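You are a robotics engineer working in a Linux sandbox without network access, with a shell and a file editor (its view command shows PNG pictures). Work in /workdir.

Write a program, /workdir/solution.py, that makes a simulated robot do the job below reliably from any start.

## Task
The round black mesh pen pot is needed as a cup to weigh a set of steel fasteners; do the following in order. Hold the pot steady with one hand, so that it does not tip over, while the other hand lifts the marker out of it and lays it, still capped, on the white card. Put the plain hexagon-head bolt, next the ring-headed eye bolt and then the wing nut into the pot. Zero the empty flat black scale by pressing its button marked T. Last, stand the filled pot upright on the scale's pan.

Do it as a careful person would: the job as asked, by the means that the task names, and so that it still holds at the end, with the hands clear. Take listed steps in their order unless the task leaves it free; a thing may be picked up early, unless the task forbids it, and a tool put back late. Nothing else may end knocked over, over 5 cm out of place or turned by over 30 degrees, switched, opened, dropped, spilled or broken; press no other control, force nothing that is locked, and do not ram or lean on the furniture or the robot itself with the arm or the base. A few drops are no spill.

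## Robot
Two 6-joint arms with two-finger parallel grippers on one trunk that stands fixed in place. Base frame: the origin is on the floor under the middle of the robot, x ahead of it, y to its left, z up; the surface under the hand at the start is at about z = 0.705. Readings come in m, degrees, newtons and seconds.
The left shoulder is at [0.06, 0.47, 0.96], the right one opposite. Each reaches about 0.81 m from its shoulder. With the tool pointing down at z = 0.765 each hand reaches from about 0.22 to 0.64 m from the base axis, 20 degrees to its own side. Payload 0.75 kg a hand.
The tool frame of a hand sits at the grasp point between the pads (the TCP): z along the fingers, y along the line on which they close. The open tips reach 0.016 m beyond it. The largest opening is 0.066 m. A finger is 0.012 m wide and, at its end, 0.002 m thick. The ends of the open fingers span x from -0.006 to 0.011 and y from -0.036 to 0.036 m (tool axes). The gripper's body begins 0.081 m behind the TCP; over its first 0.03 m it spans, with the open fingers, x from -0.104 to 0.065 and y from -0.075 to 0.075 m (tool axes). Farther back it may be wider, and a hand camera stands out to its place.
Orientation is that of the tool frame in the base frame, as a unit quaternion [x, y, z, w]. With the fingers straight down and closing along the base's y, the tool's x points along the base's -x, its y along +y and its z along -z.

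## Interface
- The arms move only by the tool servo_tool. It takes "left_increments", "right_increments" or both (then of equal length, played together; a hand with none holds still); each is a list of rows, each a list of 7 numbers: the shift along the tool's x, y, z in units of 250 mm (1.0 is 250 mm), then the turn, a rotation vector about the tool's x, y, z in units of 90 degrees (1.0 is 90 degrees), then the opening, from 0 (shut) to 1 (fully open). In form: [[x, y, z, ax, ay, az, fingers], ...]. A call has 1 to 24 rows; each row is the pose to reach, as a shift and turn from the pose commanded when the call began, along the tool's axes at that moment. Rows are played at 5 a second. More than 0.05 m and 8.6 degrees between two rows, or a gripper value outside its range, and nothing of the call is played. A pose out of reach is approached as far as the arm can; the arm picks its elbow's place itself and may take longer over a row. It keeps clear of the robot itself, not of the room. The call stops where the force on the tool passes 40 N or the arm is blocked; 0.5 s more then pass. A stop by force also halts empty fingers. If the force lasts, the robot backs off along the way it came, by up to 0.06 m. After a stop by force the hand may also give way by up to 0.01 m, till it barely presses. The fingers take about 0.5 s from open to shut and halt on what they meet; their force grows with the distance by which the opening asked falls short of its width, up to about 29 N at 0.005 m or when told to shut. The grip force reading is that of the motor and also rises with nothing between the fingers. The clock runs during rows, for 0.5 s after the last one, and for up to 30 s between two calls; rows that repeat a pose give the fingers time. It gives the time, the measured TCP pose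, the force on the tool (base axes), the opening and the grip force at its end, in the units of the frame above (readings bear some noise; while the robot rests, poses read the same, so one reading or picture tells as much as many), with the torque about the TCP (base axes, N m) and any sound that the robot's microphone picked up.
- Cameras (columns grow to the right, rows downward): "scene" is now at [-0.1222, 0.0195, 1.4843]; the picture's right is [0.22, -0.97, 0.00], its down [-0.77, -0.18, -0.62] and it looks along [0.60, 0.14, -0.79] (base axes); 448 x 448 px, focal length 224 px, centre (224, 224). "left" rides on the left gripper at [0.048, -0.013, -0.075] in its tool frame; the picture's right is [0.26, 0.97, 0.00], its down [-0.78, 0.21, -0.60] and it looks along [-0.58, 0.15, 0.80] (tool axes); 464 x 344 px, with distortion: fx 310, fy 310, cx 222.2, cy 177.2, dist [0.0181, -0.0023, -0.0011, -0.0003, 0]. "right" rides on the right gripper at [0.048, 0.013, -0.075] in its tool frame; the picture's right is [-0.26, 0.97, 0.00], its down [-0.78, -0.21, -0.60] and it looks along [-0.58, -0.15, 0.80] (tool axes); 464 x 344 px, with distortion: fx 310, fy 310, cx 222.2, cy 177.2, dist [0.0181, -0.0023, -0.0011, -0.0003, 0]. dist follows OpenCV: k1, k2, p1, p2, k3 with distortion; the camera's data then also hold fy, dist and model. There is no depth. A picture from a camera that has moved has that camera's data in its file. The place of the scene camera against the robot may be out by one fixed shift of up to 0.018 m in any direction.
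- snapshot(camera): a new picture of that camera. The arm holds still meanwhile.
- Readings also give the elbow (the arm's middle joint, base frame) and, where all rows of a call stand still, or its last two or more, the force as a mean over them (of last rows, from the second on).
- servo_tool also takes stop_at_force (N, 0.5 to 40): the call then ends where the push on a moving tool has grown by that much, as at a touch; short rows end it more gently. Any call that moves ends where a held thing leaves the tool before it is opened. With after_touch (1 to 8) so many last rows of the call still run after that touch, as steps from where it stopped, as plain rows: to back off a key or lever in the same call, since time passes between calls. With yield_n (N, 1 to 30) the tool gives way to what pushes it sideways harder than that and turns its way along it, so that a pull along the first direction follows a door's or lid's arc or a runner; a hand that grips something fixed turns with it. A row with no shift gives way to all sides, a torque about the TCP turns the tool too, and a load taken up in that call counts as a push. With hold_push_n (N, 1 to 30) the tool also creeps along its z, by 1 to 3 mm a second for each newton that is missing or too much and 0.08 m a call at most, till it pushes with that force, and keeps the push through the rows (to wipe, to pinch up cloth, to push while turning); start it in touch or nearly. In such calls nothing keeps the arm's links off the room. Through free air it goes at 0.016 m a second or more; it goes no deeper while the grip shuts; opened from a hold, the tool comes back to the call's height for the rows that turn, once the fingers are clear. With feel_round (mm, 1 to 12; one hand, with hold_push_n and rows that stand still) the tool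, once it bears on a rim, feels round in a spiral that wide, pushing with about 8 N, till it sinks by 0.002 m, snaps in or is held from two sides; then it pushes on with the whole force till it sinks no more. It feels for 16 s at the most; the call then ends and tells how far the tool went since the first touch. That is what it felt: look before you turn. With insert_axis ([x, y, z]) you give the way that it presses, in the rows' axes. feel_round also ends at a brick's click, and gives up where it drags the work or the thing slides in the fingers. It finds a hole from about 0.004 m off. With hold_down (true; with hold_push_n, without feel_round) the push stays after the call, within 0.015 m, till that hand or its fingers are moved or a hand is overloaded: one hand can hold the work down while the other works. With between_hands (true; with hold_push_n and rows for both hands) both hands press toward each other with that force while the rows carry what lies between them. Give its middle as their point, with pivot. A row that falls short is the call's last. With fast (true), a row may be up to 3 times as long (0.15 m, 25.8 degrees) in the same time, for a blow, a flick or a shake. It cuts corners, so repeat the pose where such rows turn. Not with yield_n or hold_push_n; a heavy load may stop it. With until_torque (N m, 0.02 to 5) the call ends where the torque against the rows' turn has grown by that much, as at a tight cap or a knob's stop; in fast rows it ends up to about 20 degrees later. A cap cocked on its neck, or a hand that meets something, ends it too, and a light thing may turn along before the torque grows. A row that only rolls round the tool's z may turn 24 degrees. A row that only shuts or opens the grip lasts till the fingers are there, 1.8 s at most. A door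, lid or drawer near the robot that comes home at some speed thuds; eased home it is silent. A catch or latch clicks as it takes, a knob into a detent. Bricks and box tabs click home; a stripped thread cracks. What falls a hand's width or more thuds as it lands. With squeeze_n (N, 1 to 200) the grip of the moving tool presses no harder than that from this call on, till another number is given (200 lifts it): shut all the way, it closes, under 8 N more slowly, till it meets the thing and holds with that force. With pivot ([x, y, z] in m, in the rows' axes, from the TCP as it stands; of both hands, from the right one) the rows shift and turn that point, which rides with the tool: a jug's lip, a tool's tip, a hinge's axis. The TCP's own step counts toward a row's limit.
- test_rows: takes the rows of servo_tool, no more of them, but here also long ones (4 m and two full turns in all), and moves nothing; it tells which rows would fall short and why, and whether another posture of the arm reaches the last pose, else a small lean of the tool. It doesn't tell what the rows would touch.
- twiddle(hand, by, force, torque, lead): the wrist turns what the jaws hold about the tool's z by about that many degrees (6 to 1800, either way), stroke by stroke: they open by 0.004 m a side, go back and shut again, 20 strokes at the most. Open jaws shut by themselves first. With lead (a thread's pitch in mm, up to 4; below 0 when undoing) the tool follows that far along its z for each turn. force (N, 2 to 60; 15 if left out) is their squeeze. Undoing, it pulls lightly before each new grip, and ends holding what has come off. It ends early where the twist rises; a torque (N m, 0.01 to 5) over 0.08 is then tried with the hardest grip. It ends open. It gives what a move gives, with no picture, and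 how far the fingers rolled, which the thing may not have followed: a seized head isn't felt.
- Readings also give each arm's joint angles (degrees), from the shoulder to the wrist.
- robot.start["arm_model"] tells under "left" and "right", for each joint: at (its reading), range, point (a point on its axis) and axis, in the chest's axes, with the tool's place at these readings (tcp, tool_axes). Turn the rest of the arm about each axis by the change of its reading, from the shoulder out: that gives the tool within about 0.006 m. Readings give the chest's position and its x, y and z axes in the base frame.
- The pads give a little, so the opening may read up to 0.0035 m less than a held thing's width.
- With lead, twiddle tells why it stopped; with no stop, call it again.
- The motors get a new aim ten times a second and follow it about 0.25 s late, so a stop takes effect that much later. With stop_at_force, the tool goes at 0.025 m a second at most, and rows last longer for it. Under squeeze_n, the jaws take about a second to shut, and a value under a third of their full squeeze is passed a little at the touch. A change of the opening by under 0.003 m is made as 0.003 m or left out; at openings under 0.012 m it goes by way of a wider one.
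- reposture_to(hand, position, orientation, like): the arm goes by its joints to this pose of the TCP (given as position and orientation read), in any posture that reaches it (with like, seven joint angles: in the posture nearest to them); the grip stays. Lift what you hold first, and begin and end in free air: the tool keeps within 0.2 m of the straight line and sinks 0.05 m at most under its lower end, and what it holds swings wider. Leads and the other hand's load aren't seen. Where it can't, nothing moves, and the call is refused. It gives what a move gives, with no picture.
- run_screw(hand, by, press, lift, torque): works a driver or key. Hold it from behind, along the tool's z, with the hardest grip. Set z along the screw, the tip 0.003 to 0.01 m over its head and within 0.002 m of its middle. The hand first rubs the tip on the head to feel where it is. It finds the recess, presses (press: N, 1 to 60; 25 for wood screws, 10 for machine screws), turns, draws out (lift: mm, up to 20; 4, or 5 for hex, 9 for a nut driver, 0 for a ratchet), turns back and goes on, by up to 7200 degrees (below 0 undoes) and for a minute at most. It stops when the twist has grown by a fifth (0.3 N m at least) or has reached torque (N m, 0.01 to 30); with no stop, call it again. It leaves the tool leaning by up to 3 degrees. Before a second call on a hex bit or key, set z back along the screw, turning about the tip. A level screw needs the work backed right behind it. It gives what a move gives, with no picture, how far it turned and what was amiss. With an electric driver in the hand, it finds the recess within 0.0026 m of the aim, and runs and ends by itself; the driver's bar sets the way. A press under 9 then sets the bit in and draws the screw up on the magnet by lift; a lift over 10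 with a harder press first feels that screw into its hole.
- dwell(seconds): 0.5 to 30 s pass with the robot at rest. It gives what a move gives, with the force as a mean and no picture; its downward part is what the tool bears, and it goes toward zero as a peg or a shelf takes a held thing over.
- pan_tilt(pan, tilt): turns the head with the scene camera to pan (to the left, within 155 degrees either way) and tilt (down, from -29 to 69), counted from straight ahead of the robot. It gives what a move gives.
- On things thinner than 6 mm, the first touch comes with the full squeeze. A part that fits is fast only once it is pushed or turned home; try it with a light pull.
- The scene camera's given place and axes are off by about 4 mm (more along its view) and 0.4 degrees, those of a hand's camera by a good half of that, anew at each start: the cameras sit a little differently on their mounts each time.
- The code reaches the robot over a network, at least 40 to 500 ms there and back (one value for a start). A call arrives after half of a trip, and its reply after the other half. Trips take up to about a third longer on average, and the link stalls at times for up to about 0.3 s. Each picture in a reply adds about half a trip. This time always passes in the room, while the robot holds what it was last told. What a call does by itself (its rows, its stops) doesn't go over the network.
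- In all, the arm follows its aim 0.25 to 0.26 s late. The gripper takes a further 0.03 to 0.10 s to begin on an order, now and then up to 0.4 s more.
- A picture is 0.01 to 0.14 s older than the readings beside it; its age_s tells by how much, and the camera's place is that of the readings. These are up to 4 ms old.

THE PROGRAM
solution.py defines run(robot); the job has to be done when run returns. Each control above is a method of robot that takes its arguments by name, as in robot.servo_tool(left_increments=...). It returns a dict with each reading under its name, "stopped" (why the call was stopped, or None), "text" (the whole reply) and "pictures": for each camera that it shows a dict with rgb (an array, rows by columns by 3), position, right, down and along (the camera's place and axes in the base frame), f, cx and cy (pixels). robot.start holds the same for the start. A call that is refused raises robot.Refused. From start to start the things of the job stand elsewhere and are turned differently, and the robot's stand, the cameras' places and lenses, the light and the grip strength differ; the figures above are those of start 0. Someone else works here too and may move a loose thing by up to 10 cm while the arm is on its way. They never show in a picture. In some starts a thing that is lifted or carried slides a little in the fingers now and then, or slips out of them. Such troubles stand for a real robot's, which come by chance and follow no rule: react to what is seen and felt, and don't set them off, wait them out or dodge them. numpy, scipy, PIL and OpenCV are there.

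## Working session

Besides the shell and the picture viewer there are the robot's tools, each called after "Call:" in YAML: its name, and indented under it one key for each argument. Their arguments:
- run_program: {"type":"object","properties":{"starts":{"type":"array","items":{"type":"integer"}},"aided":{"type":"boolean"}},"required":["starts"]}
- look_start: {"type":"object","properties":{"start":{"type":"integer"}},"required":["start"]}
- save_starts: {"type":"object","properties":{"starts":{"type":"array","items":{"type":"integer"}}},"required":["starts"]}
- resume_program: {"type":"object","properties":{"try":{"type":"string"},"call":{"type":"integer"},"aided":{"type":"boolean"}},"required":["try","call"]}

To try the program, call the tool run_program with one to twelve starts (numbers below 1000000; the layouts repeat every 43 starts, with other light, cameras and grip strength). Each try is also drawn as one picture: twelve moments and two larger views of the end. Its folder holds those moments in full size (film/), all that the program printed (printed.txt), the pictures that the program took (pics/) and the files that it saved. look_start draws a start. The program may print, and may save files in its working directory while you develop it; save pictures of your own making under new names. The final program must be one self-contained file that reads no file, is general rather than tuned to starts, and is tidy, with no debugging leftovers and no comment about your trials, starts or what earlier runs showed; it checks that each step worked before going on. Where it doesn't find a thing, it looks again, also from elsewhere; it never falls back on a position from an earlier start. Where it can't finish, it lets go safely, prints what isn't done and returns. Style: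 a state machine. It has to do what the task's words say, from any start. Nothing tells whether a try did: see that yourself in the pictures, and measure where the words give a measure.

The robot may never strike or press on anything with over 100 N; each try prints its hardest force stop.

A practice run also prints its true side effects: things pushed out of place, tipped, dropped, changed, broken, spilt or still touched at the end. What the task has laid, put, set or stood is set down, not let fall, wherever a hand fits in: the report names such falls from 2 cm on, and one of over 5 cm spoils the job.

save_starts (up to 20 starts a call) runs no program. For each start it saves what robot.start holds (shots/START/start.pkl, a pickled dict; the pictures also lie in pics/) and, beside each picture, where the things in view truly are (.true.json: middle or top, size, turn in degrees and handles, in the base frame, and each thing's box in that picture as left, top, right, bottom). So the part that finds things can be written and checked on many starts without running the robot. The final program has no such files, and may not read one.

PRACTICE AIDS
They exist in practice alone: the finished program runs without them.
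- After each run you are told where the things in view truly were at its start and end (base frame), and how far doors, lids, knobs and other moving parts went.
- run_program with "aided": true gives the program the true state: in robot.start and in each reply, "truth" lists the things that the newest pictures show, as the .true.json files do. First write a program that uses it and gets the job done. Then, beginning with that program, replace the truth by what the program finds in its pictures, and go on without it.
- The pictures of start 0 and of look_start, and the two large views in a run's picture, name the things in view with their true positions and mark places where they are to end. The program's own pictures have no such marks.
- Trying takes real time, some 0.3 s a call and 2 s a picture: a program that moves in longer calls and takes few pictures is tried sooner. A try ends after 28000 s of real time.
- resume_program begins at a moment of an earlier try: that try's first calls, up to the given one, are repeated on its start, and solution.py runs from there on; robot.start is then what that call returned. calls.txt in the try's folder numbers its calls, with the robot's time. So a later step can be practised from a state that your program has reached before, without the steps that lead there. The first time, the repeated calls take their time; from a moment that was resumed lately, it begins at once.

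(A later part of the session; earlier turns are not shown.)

```bash
cd /workdir && ls && wc -l parts/*
```

```text
dev
parts
pics
runs
shots
solution.py
start0
   248 parts/p1_geometry.py
   328 parts/p2_views.py
    67 parts/p3_calibration.py
   111 parts/p4a_fasteners.py
    94 parts/p4b_marker.py
   142 parts/p5a_bench.py
   326 parts/p5b_plans.py
   192 parts/p6_motion.py
   239 parts/p7_worker.py
   370 parts/p8_job.py
  2117 total
```

```bash
cd /workdir && cat parts/p1_geometry* parts/p2_views*
```

```text
"""Weigh three steel fasteners in a mesh pen pot, with two soft arms and their cameras.

The program is a state machine (see Job). It first calibrates each arm and its camera against the
things on the table, then looks again before every grip and checks every step by sight or by feel.
Lengths are in metres, angles in radians, places in the base frame.
"""
import itertools
from collections import Counter, namedtuple
from enum import Enum

import cv2
import numpy as np
from scipy.ndimage import distance_transform_edt, gaussian_filter, map_coordinates
from scipy.optimize import least_squares
from scipy.spatial.transform import Rotation

DEG = np.pi / 180
UP = np.array([0.0, 0.0, 1.0])
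SIDES = ("left", "right")

# ---------------------------------------------------------------------------------------------
# Sizes of the things and of the robot
# ---------------------------------------------------------------------------------------------

TABLE = 0.705
POT_RADIUS, POT_INSIDE, POT_HEIGHT, POT_FLOOR = 0.040, 0.036, 0.098, 0.003
SCALE_HALF, SCALE_HEIGHT = (0.110, 0.085), 0.018   # the scale's x runs from its display to its back
DISPLAY_AT, DISPLAY_HALF = (-0.086, 0.0), (0.013, 0.031)
BUTTON_AT, BUTTON_HEIGHT = (-0.086, -0.055), 0.021
PAN_AT = (0.018, 0.0)
CARD_HALF, CARD_HEIGHT = (0.0635, 0.038), 0.002
MARKER_LENGTH, MARKER_RADIUS, CAP_LENGTH = 0.136, 0.009, 0.045

SHOULDER = {"left": np.array([0.06, 0.47, 0.96]), "right": np.array([0.06, -0.47, 0.96])}
UPPER_ARM, UPPER_BEND, FOREARM, HAND = 0.30584, 0.19579, 0.3, 0.1997
JOINT_LOW = np.array([-110, -60, 27, -160, 14, -165]) * DEG   # clear of the stops, of the
JOINT_HIGH = np.array([110, 66, 165, 160, 121, 165]) * DEG    # straight elbow and straight wrist
DECK_FRONT, DECK_TOP = 0.185, 0.835
FULL_OPENING, TIP = 0.066, 0.016

# A shut finger, section by section along the tool's z: z, x from, x to, y from, y to.
FINGER = np.array([[0.016, -0.002, 0.0085, 0.000, 0.003],
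                   [0.004, -0.006, 0.011, 0.001, 0.008],
                   [-0.008, -0.010, 0.013, 0.002, 0.013],
                   [-0.020, -0.015, 0.0155, 0.003, 0.018],
                   [-0.032, -0.020, 0.018, 0.004, 0.022],
                   [-0.048, -0.027, 0.023, 0.005, 0.027],
                   [-0.060, -0.034, 0.034, 0.005, 0.029],
                   [-0.079, -0.036, 0.036, 0.005, 0.029]])
FINGER_END = np.array([0.003, 0.0, TIP])
# Edges of a fully open finger that stand out in its own camera's picture: from, to, toward the free side.
FINGER_EDGES = np.array([[(-0.0025, 0.0334, 0.0131), (-0.0131, 0.0362, -0.0164), (-1, -1, 0)],
                         [(0.0062, 0.0331, 0.0160), (0.0004, 0.0331, 0.0160), (0, -1, 0)],
                         [(0.0087, 0.0372, 0.0131), (0.0124, 0.0452, -0.0056), (1, 0, 1)]])
# The gripper's body as boxes in the tool frame: rail, upper mount, camera, wrist.
BODY = np.array([[[-0.040, -0.078, -0.135], [0.040, 0.078, -0.079]],
                 [[-0.106, -0.030, -0.150], [-0.040, 0.030, -0.079]],
                 [[0.030, -0.028, -0.098], [0.066, 0.028, -0.068]],
                 [[-0.045, -0.035, -0.225], [0.035, 0.035, -0.135]]])
LINK_RADIUS = 0.04
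CAMERA_AT = {"left": np.array([0.048, -0.013, -0.075]), "right": np.array([0.048, 0.013, -0.075])}


# ---------------------------------------------------------------------------------------------
# Geometry; the functions take single values or whole arrays of candidates
# ---------------------------------------------------------------------------------------------

def unit(v):
    v = np.asarray(v, float)
    return v / np.maximum(np.linalg.norm(v, axis=-1, keepdims=True), 1e-12)


def dot(a, b):
    return (a * b).sum(-1)


def heading(angle):
    return np.stack([np.cos(angle), np.sin(angle), np.zeros_like(angle, float)], -1)


def turn(axis, angle):
    """Rotation matrices about the x (0), y (1) or z (2) axis."""
    angle = np.asarray(angle, float)
    i, j = (axis + 1) % 3, (axis + 2) % 3
    R = np.zeros(angle.shape + (3, 3))
    R[..., axis, axis] = 1
    R[..., i, i] = R[..., j, j] = np.cos(angle)
    R[..., j, i] = np.sin(angle)
    R[..., i, j] = -np.sin(angle)
    return R


def spin(vector):
    return Rotation.from_rotvec(vector).as_matrix()


def spin_of(R):
    return Rotation.from_matrix(R).as_rotvec()


def flip(R):
    return np.swapaxes(R, -1, -2)


def apply(R, v):
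    return np.einsum("...ij,...j->...i", R, v)


def place(p, R, points):
    """Points given in the frames (p, R), in the base frame."""
    return points @ flip(R) + np.asarray(p)[..., None, :]


def tool_frame(z, y):
    """Tool axes with the fingers along z, closing as nearly along y as that allows."""
    z = unit(z)
    y = unit(y - z * dot(y, z)[..., None])
    return np.stack([np.cross(y, z), y, z], -1)


def choices(*values):
    """Every combination of the values, as one array for each of them."""
    return [a.ravel() for a in np.meshgrid(*values, indexing="ij")]


def pointing_down(yaw, lean, azimuth):
    """Tool axes with the fingers down, turned by yaw and then leant about a level axis."""
    return spin(lean[:, None] * heading(azimuth)) @ turn(2, yaw) @ np.diag([-1.0, 1.0, -1.0])


def arm_points(side, q):
    """Elbow, wrist, TCP and tool axes at the joint angles q."""
    q = np.moveaxis(np.asarray(q, float), -1, 0)
    waist = turn(2, q[0])
    elbow = SHOULDER[side] + UPPER_ARM * (waist @ turn(1, q[1] + UPPER_BEND))[..., 2]
    forearm = waist @ turn(1, q[1] + q[2])
    wrist = elbow + FOREARM * forearm[..., 2]
    R = forearm @ turn(2, q[3]) @ turn(1, q[4]) @ turn(2, q[5])
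    return elbow, wrist, wrist + HAND * R[..., 2], R


def forward(side, q):
    return arm_points(side, q)[2:]


def inverse(side, p, R):
    """Joint angles for a tool pose, with the elbow up; out of reach they stretch toward it."""
    w = p - HAND * R[..., 2] - SHOULDER[side]
    bend = np.arccos(np.clip((dot(w, w) - UPPER_ARM ** 2 - FOREARM ** 2) / (2 * UPPER_ARM * FOREARM), -1, 1))
    waist = np.arctan2(w[..., 1], w[..., 0])
    upper = (np.arctan2(np.hypot(w[..., 0], w[..., 1]), w[..., 2])
             - np.arctan2(FOREARM * np.sin(bend), UPPER_ARM + FOREARM * np.cos(bend)))
    M = flip(turn(2, waist) @ turn(1, upper + bend)) @ R
    return np.stack([waist, upper - UPPER_BEND, bend + UPPER_BEND, np.arctan2(M[..., 1, 2], M[..., 0, 2]),
                     np.arccos(np.clip(M[..., 2, 2], -1, 1)), np.arctan2(M[..., 2, 1], -M[..., 2, 0])], -1)


def joint_margin(q):
    return np.minimum(q - JOINT_LOW, JOINT_HIGH - q).min(-1)


def shoulder_distances(points):
    return np.array([np.linalg.norm(points[..., :2] - SHOULDER[side][:2], axis=-1) for side in SIDES])


def finger_corners(opening):
    """Corners of both fingers' sections in the tool frame: finger, section, corner, xyz."""
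    return np.array([[[(x, sign * (y + opening / 2), s[0]) for x in s[1:3] for y in s[3:5]] for s in FINGER]
                     for sign in (-1, 1)])


def finger_points(opening):
    """Points that cover both fingers closely, in the tool frame."""
    corners = finger_corners(opening)
    corners = np.concatenate([corners, (corners[:, :, :2] + corners[:, :, 2:]) / 2], 2)
    return np.concatenate([corners, (corners[:, 1:] + corners[:, :-1]) / 2], 1).reshape(-1, 3)


def box_surface(low, high, spacing):
    axes = [np.linspace(a, b, int(np.ceil((b - a) / spacing)) + 1) for a, b in zip(low, high)]
    points = np.stack(choices(*axes), -1)
    return points[(np.isclose(points, low) | np.isclose(points, high)).any(1)]


BODY_POINTS = np.vstack([box_surface(low, high, 0.03) for low, high in BODY])


def hand_points(opening):
    return np.vstack([finger_corners(opening).reshape(-1, 3), BODY_POINTS])


# Obstacles are functions that give the distance from points to their surface.

def box(p, R, low, high):
    middle, half = (np.add(low, high)) / 2, np.subtract(high, low) / 2

    def distance(points):
        d = np.abs((points - p) @ R - middle) - half
        return np.linalg.norm(np.maximum(d, 0), axis=-1) + np.minimum(d.max(-1), 0)
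    return distance


def capsule(a, b, radius):
    def distance(points):
        along = np.clip((points - a) @ (b - a) / ((b - a) @ (b - a)), 0, 1)
        return np.linalg.norm(points - a - along[..., None] * (b - a), axis=-1) - radius
    return distance


def tube(foot, inner, outer, height):
    def distance(points):
        r = np.linalg.norm(points[..., :2] - foot[:2], axis=-1)
        aside, above = np.maximum(r - outer, inner - r), points[..., 2] - foot[2] - height
        return np.hypot(np.maximum(aside, 0), np.maximum(above, 0)) + np.minimum(np.maximum(aside, above), 0)
    return distance


def table_top(points):
    return points[..., 2] - TABLE


DECK = box(np.zeros(3), np.eye(3), (-0.3, -0.62, 0.7), (DECK_FRONT, 0.62, DECK_TOP))


def arm_obstacles(side, q, opening):
    elbow, wrist, p, R = arm_points(side, q)
    corners = finger_corners(opening)
    fingers = [corners[:, i:j + 1].reshape(-1, 3) for i, j in ((0, 2), (2, 4), (4, 7))]
    return ([box(p, R, low, high) for low, high in BODY] + [box(p, R, f.min(0), f.max(0)) for f in fingers]
            + [capsule(SHOULDER[side], elbow, LINK_RADIUS), capsule(elbow, wrist, LINK_RADIUS)])


def gap(points, obstacles):
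    """The least distance between each set of points and the obstacles."""
    return np.min([obstacle(points).min(-1) for obstacle in obstacles], axis=0)


def arm_gap(side, q, points, obstacles):
    """The least distance between the obstacles and the forearm with the given points of the hand."""
    elbow, wrist, p, R = arm_points(side, q)
    forearm = elbow[..., None, :] + np.linspace(0, 1, 7)[:, None] * (wrist - elbow)[..., None, :]
    return np.minimum(gap(place(p, R, points), obstacles), gap(forearm, obstacles) - LINK_RADIUS)


def shortfall(value, wanted):
    """A cost that is 0 where the value is as large as wanted and 1 where it is 0."""
    return np.maximum(1 - value / wanted, 0) ** 2


# ---------------------------------------------------------------------------------------------
# Pictures
# ---------------------------------------------------------------------------------------------

class Camera:
    """What has been learnt of the errors in a camera's given place.

    A hand's camera is off by the offsets of its arm's joints and by a shift and a turn on its
    mount. The scene camera has only the latter.
    """

    def __init__(self, name):
        self.name = name
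        self.errors = np.zeros(12)
        self.calibrated = False
        on_hand = name in SIDES
        self.spread = np.repeat([2.5 * DEG, 0.0025, 0.3 * DEG] if on_hand else [1, 0.012, 0.5 * DEG], [6, 3, 3])


class View:
    """A picture with its camera's place. Pixels that show the robot itself are marked blind."""

    def __init__(self, camera, picture, arms):
        self.camera = camera
        self.rgb = np.asarray(picture["rgb"])
        self.size = np.array(self.rgb.shape[1::-1])
        self.focal = np.array([picture["f"], picture.get("fy", picture["f"])], float)
        self.centre = np.array([picture["cx"], picture["cy"]], float)
        self.dist = np.asarray(picture.get("dist", np.zeros(5)), float)
        axes = np.array([picture["right"], picture["down"], picture["along"]], float).T
        self.given = np.asarray(picture["position"], float), Rotation.from_matrix(axes).as_matrix()
        own = arms.get(camera.name)
        if own:
            p, R = own.read_pose()
            self.q, self.opening = inverse(own.side, p, R), own.width
            self.mount = (self.given[0] - p) @ R, R.T @ self.given[1]
        self.blind = self._robot_mask(arms)
        grey = self.rgb.astype(np.float32).mean(2)
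        level = np.percentile(grey[~self.blind] if (~self.blind).sum() > 100 else grey, 75)
        self.shade = np.sqrt(grey / max(level, 40.0)).astype(np.float32)
        smooth = cv2.GaussianBlur(self.shade, (0, 0), 0.8)
        self.slope = [cv2.Sobel(smooth, -1, *order) / 8 for order in ((1, 0), (0, 1))]

    def pose(self, errors=None):
        """The camera's true place and axes, by the given errors or by those learnt so far."""
        e = self.camera.errors if errors is None else errors
        if self.camera.name not in SIDES:
            return self.given[0] + e[6:9], self.given[1] @ spin(e[9:])
        p, R = forward(self.camera.name, self.q + e[:6])
        return p + R @ (self.mount[0] + e[6:9]), R @ self.mount[1] @ spin(e[9:])

    def project(self, points, pose=None):
        p, R = pose or self.pose()
        local = (points - p) @ R
        depth = np.maximum(local[..., 2], 1e-4)
        x, y = local[..., 0] / depth, local[..., 1] / depth
        k1, k2, p1, p2 = self.dist[:4]
        r2 = np.minimum(x * x + y * y, 3.0)
        gain = 1 + k1 * r2 + k2 * r2 * r2
        return self.centre + self.focal * np.stack([x * gain + 2 * p1 * x * y + p2 * (r2 + 2 * x * x),
                                                    y * gain + 2 * p2 * x * y + p1 * (r2 + 2 * y * y)], -1)

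    def pixel_size(self, point):
        p, R = self.pose()
        return max((point - p) @ R[:, 2], 0.02) / self.focal[0]

    def clear(self, pixels):
        """Which pixels lie in the picture and off the robot."""
        inside = ((pixels >= 1) & (pixels <= self.size - 2)).all(-1)
        i = np.round(np.clip(pixels, 0, self.size - 1)).astype(int)
        return inside & ~self.blind[i[..., 1], i[..., 0]]

    def sees(self, points):
        return self.clear(self.project(points))

    def plan(self, image, grid, z):
        """The image as seen from above on the level z, and where it is valid."""
        pixels = np.clip(self.project(grid.points(z)), -9, 999).astype(np.float32)
        top = cv2.remap(image, pixels[..., 0], pixels[..., 1], cv2.INTER_LINEAR, borderMode=cv2.BORDER_REPLICATE)
        return top, self.clear(pixels)

    def cover(self, solids, border):
        """The pixels that convex solids cover, with a border of so many pixels."""
        mask = np.zeros(self.rgb.shape[:2], np.uint8)
        p, R = self.pose()
        for solid in solids:
            local = (solid - p) @ R
            local = local[local[:, 2] > 0.002]
            if len(local) > 2:
                pixels = np.clip(self.centre + self.focal * local[:, :2] / local[:, 2:], -5000, 5000)
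                cv2.fillConvexPoly(mask, cv2.convexHull(np.round(pixels).astype(np.int32)), 1)
        return cv2.dilate(mask, disc(border)) > 0

    def _robot_mask(self, arms):
        solids = [box_surface((0.0, -0.62, DECK_TOP - 0.02), (DECK_FRONT, 0.62, DECK_TOP), 0.05)]
        for arm in arms.values():
            elbow, wrist, p, R = arm_points(arm.side, arm.q)
            solids += finger_solids(p, R, arm.width) + [place(p, R, arm.load)]
            if arm.side != self.camera.name:
                ball = box_surface([-0.03] * 3, [0.03] * 3, 0.06)
                solids += [place(p, R, box_surface(low, high, 0.2)) for low, high in BODY]
                solids += [np.vstack([a + ball, b + ball]) for a, b in ((SHOULDER[arm.side], elbow), (elbow, wrist))]
        return self.cover(solids, 3 if self.camera.name not in SIDES else 7 if self.camera.calibrated else 18)


def finger_solids(p, R, opening):
    return [place(p, R, finger[i:i + 2].reshape(-1, 3))
            for finger in finger_corners(opening) for i in range(len(FINGER) - 1)]


def disc(radius):
    return cv2.getStructuringElement(cv2.MORPH_ELLIPSE, (2 * int(radius) + 1,) * 2)


class Grid:
    """Square cells over a part of the table; rows run along x and columns along y."""

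    def __init__(self, low, high, cell):
        self.low, self.cell = np.asarray(low, float)[:2], cell
        self.shape = tuple(np.ceil((np.asarray(high)[:2] - self.low) / cell).astype(int) + 1)

    @classmethod
    def around(cls, point, half, cell):
        return cls(point[:2] - half, point[:2] + half, cell)

    def points(self, z):
        x, y = np.meshgrid(*[self.low[k] + self.cell * np.arange(self.shape[k]) for k in (0, 1)], indexing="ij")
        return np.stack([x, y, np.full_like(x, z)], -1)

    def at(self, index):
        return self.low + self.cell * np.asarray(index, float)


WORK_AREA = (0.16, -0.50), (0.78, 0.50)


def in_work_area(p):
    return ((p[..., :2] > WORK_AREA[0]) & (p[..., :2] < WORK_AREA[1])).all(-1)


def sample(image, pixels):
    return map_coordinates(image, [pixels[..., 1], pixels[..., 0]], order=1, mode="nearest")


def find_edges(view, points, tangents, bright, reach, pose=None, image=None):
    """Look across each model edge for the steepest rise in brightness toward its bright side.

    Gives which edges were in sight, which were found, the pixels found and the directions across.
    """
    pixels = view.project(points, pose)
    along = view.project(points + 1e-3 * tangents, pose) - pixels
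    across = unit(along[:, ::-1] * (1, -1))
    across *= np.where(dot(view.project(points + 1e-3 * bright, pose) - pixels, across) < 0, -1, 1)[:, None]
    steps = np.arange(-reach, reach + 0.1, 0.25)
    track = pixels[:, None] + steps[:, None] * across[:, None]
    slope = view.slope if image is None else image
    rise = sample(slope[0], track) * across[:, :1] + sample(slope[1], track) * across[:, 1:]
    beyond = sample(view.shade, track + 2 * across[:, None]) if image is None else 1.0
    best = (rise * np.minimum(beyond, 1.0) ** 2).argmax(1)
    seen = view.clear(track[:, ::4]).all(1) if image is None else np.ones(len(points), bool)
    found = seen & (rise.max(1) > 0.008) & (best > 0) & (best < len(steps) - 1)
    return seen, found, pixels + steps[best][:, None] * across, across


# ---------------------------------------------------------------------------------------------
# The scale, the card and the pot, found by their outlines
# ---------------------------------------------------------------------------------------------

class Thing:
    """Where a thing stands: the middle of its foot and its turn about the vertical."""

    def __init__(self, name, xy, yaw, score=1.0, level=TABLE):
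        self.name, self.p, self.score = name, np.array([xy[0], xy[1], level]), score
        self.yaw = 0.0 if name == "pot" else float(yaw)
        self.whole = True   # whether all of it was in sight

    @property
    def axes(self):
        return turn(2, self.yaw)

    def point(self, x, y, z=0.0):
        return self.p + self.axes @ (x, y, z)

    def shift_from(self, other):
        return np.linalg.norm(self.p - other.p)


def rectangle(middle, half, z, corner, spacing):
    """Points along the straight sides of a rectangle, with their outward normals."""
    points, normals = [], []
    for axis, sign in itertools.product((0, 1), (-1, 1)):
        span = half[1 - axis] - corner
        for t in np.linspace(-span, span, int(2 * span / spacing) + 1):
            normal = sign * np.eye(3)[axis]
            points.append(np.array([*middle, z]) + normal * half[axis] + t * np.eye(3)[1 - axis])
            normals.append(normal)
    return np.array(points), np.array(normals)


def ring(radius, z, count=48):
    normals = heading(np.linspace(0, 2 * np.pi, count, endpoint=False))
    return radius * normals + z * UP, normals


def outline(points, normals, brighter, facing):
    """One level outline. brighter: 1 outside, -1 inside. facing: 1 or -1 if it shows only on the
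    side toward or away from the camera, 0 if all round."""
    return {"points": points, "normals": normals, "brighter": brighter, "facing": facing}


OUTLINES = {
    "scale": [outline(*rectangle((0, 0), SCALE_HALF, SCALE_HEIGHT, 0.022, 0.007), 1, -1),
              outline(*rectangle(DISPLAY_AT, DISPLAY_HALF, SCALE_HEIGHT, 0.003, 0.004), -1, 0)],
    "card": [outline(*rectangle((0, 0), CARD_HALF, CARD_HEIGHT, 0.004, 0.006), -1, 0)],
    "pot": [outline(*ring(POT_RADIUS, POT_HEIGHT), 1, -1), outline(*ring(POT_RADIUS, 0.0), 1, 1)],
    "marker": [outline(*rectangle((0, 0), (MARKER_LENGTH / 2, MARKER_RADIUS), 0.01, 0.002, 0.005), 1, 0)],
}
SEARCH_TURNS = {"scale": 360, "card": 180, "marker": 180, "pot": 1}


def outline_guesses(view, name, near=None, count=3):
    """The best few places for a thing, by how the picture's edges agree with its outlines."""
    cell, level = 0.003, TABLE if near is None or name != "pot" else near[2]
    grid = Grid(np.subtract(WORK_AREA[0], 0.1), np.add(WORK_AREA[1], 0.1), cell) if near is None \
        else Grid.around(near, 0.27 if name == "scale" else 0.2, cell)
    blur = cv2.GaussianBlur(view.shade, (0, 0), 0.5 if view.camera.name not in SIDES else 1.2)
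    fields = []
    for part in OUTLINES[name]:
        top, valid = view.plan(blur, grid, level + part["points"][0, 2])
        top = cv2.GaussianBlur(top, (0, 0), 0.8)
        slope = cv2.Sobel(top, -1, 0, 1) / 8 + 1j * cv2.Sobel(top, -1, 1, 0) / 8
        weak = 0.006 if name == "card" else 0.03
        fields.append(np.fft.fft2(slope / (np.abs(slope) + weak) * valid))
    best, best_yaw = np.full(grid.shape, -np.inf), np.zeros(grid.shape)
    for yaw in np.arange(0, SEARCH_TURNS[name], 4) * DEG:
        score = 0
        for part, field in zip(OUTLINES[name], fields):
            cells = np.round(place(np.zeros(3), turn(2, yaw), part["points"])[:, :2] / cell).astype(int)
            normals = part["normals"] @ turn(2, yaw).T * part["brighter"] / len(cells)
            kernel = np.zeros(grid.shape, np.complex64)
            np.add.at(kernel, (cells[:, 0], cells[:, 1]), normals[:, 0] + 1j * normals[:, 1])
            agreement = np.fft.ifft2(field * np.conj(np.fft.fft2(kernel))).real.astype(np.float32)
            if name == "pot" and not view.camera.calibrated:
                agreement = cv2.dilate(agreement, np.ones((3, 3), np.uint8))
            score = score + agreement / len(fields)
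        best_yaw[score > best] = yaw
        best = np.maximum(best, score)
    guesses = []
    for _ in range(count):
        i = np.unravel_index(best.argmax(), grid.shape)
        guesses.append(Thing(name, grid.at(i), best_yaw[i], best[i], level))
        best[max(i[0] - 8, 0):i[0] + 9, max(i[1] - 8, 0):i[1] + 9] = -np.inf
    return guesses


class Sighting:
    """A thing's outlines fitted to the edges of one picture."""

    def __init__(self, view, guess):
        self.view = view
        parts = OUTLINES[guess.name]
        points, normals = (np.vstack([part[key] for part in parts]) for key in ("points", "normals"))
        counts = [len(part["points"]) for part in parts]
        brighter, facing = (np.repeat([part[key] for part in parts], counts) for key in ("brighter", "facing"))
        eye = view.pose()
        toward = dot(unit(eye[0] - place(guess.p, guess.axes, points)), normals @ guess.axes.T)
        shown = (facing == 0) | (facing * toward > 0.02)
        # Before calibration the thing may seem to float or lean, so the fit leaves that free.
        loose = not view.camera.calibrated and view.camera.name in SIDES
        spread = np.array([1, 1, 0.012, 0.05, 0.05, 1] if loose else [0.02, 0.02, 0.0005, 0.003, 0.003, 1])
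        spread[5] = 1e-4 if guess.name == "pot" else 1
        x = np.zeros(6)

        def posed(x):
            return guess.p + x[:3], spin(x[3:]) @ guess.axes

        def misses(x):
            return dot(view.project(place(*posed(x), points[found]), eye) - pixels[found], across[found])

        rough = 0.005 / view.pixel_size(guess.p)
        for reach in (rough + 3 + 2 * loose, rough / 2 + 2.5, 2.5):
            p, R = posed(x)
            seen, found, pixels, across = find_edges(view, place(p, R, points), np.cross(UP, normals) @ R.T,
                                                     normals @ R.T * brighter[:, None], round(reach), eye)
            seen, found = seen & shown, found & shown
            x = least_squares(lambda x: np.r_[misses(x), x / spread], x, loss="cauchy", x_scale=0.01, max_nfev=25).x
        found[found] = np.abs(misses(x)) < max(1.2, 0.0008 / view.pixel_size(guess.p))
        self.points, self.pixels, self.across = points[found], pixels[found], across[found]
        self.thing = Thing(guess.name, guess.p + x[:3], guess.yaw + x[5], guess.score, guess.p[2])
        self.in_sight = int(seen.sum())
        splits = np.cumsum(counts)[:-1]
        self.counts = [int(f.sum()) for f in np.split(found, splits)]
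        self.shares = [count / max(s.sum(), 6) for count, s in zip(self.counts, np.split(seen, splits))]
        self.support = 2 * found.sum() - seen.sum()
        self.darker_side = np.median(sample(view.shade, self.pixels - 3 * self.across)) if found.any() else 0.0
        spans = normals[found, :2]
        self.firmness = np.linalg.eigvalsh(spans.T @ spans)[0] if found.any() else 0.0

    @property
    def convincing(self):
        """Whether enough of the outline was found to tell the thing's place."""
        share = self.shares[0] if self.thing.name == "scale" else sum(self.counts) / max(self.in_sight, 1)
        marks = share, sum(self.counts), self.firmness, self.darker_side
        return in_work_area(self.thing.p) and np.all(np.greater_equal(marks, CONVINCING[self.thing.name]))

    def agrees(self, expected):
        """Whether the little that is in sight fits the expected place."""
        return (self.in_sight >= 12 and sum(self.counts) >= 0.65 * self.in_sight
                and self.thing.shift_from(expected) < 0.008)

    @property
    def shows_display(self):
        return self.thing.name == "scale" and self.shares[1] >= 0.75 and self.counts[1] >= 15


# The least share and number of outline points found, their spread of directions, and the shade beside them.
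CONVINCING = {"scale": (0.7, 35, 8, 0), "card": (0.85, 30, 6, 0.72), "pot": (0.75, 18, 4, 0)}


def sight(view, name, expected=None, reach=0.15):
    """The best sighting of a thing in a picture, within reach of where it is expected, or None."""
    guesses = [expected] if expected else []
    for guess in outline_guesses(view, name, expected and expected.p):
        if not expected or guess.shift_from(expected) < reach:
            guesses += [guess] + [Thing(name, guess.p, guess.yaw + np.pi)] * (name == "scale")
    sightings = [s for s in (Sighting(view, guess) for guess in guesses) if s.convincing]
    return max(sightings, key=lambda s: s.support, default=None)
```

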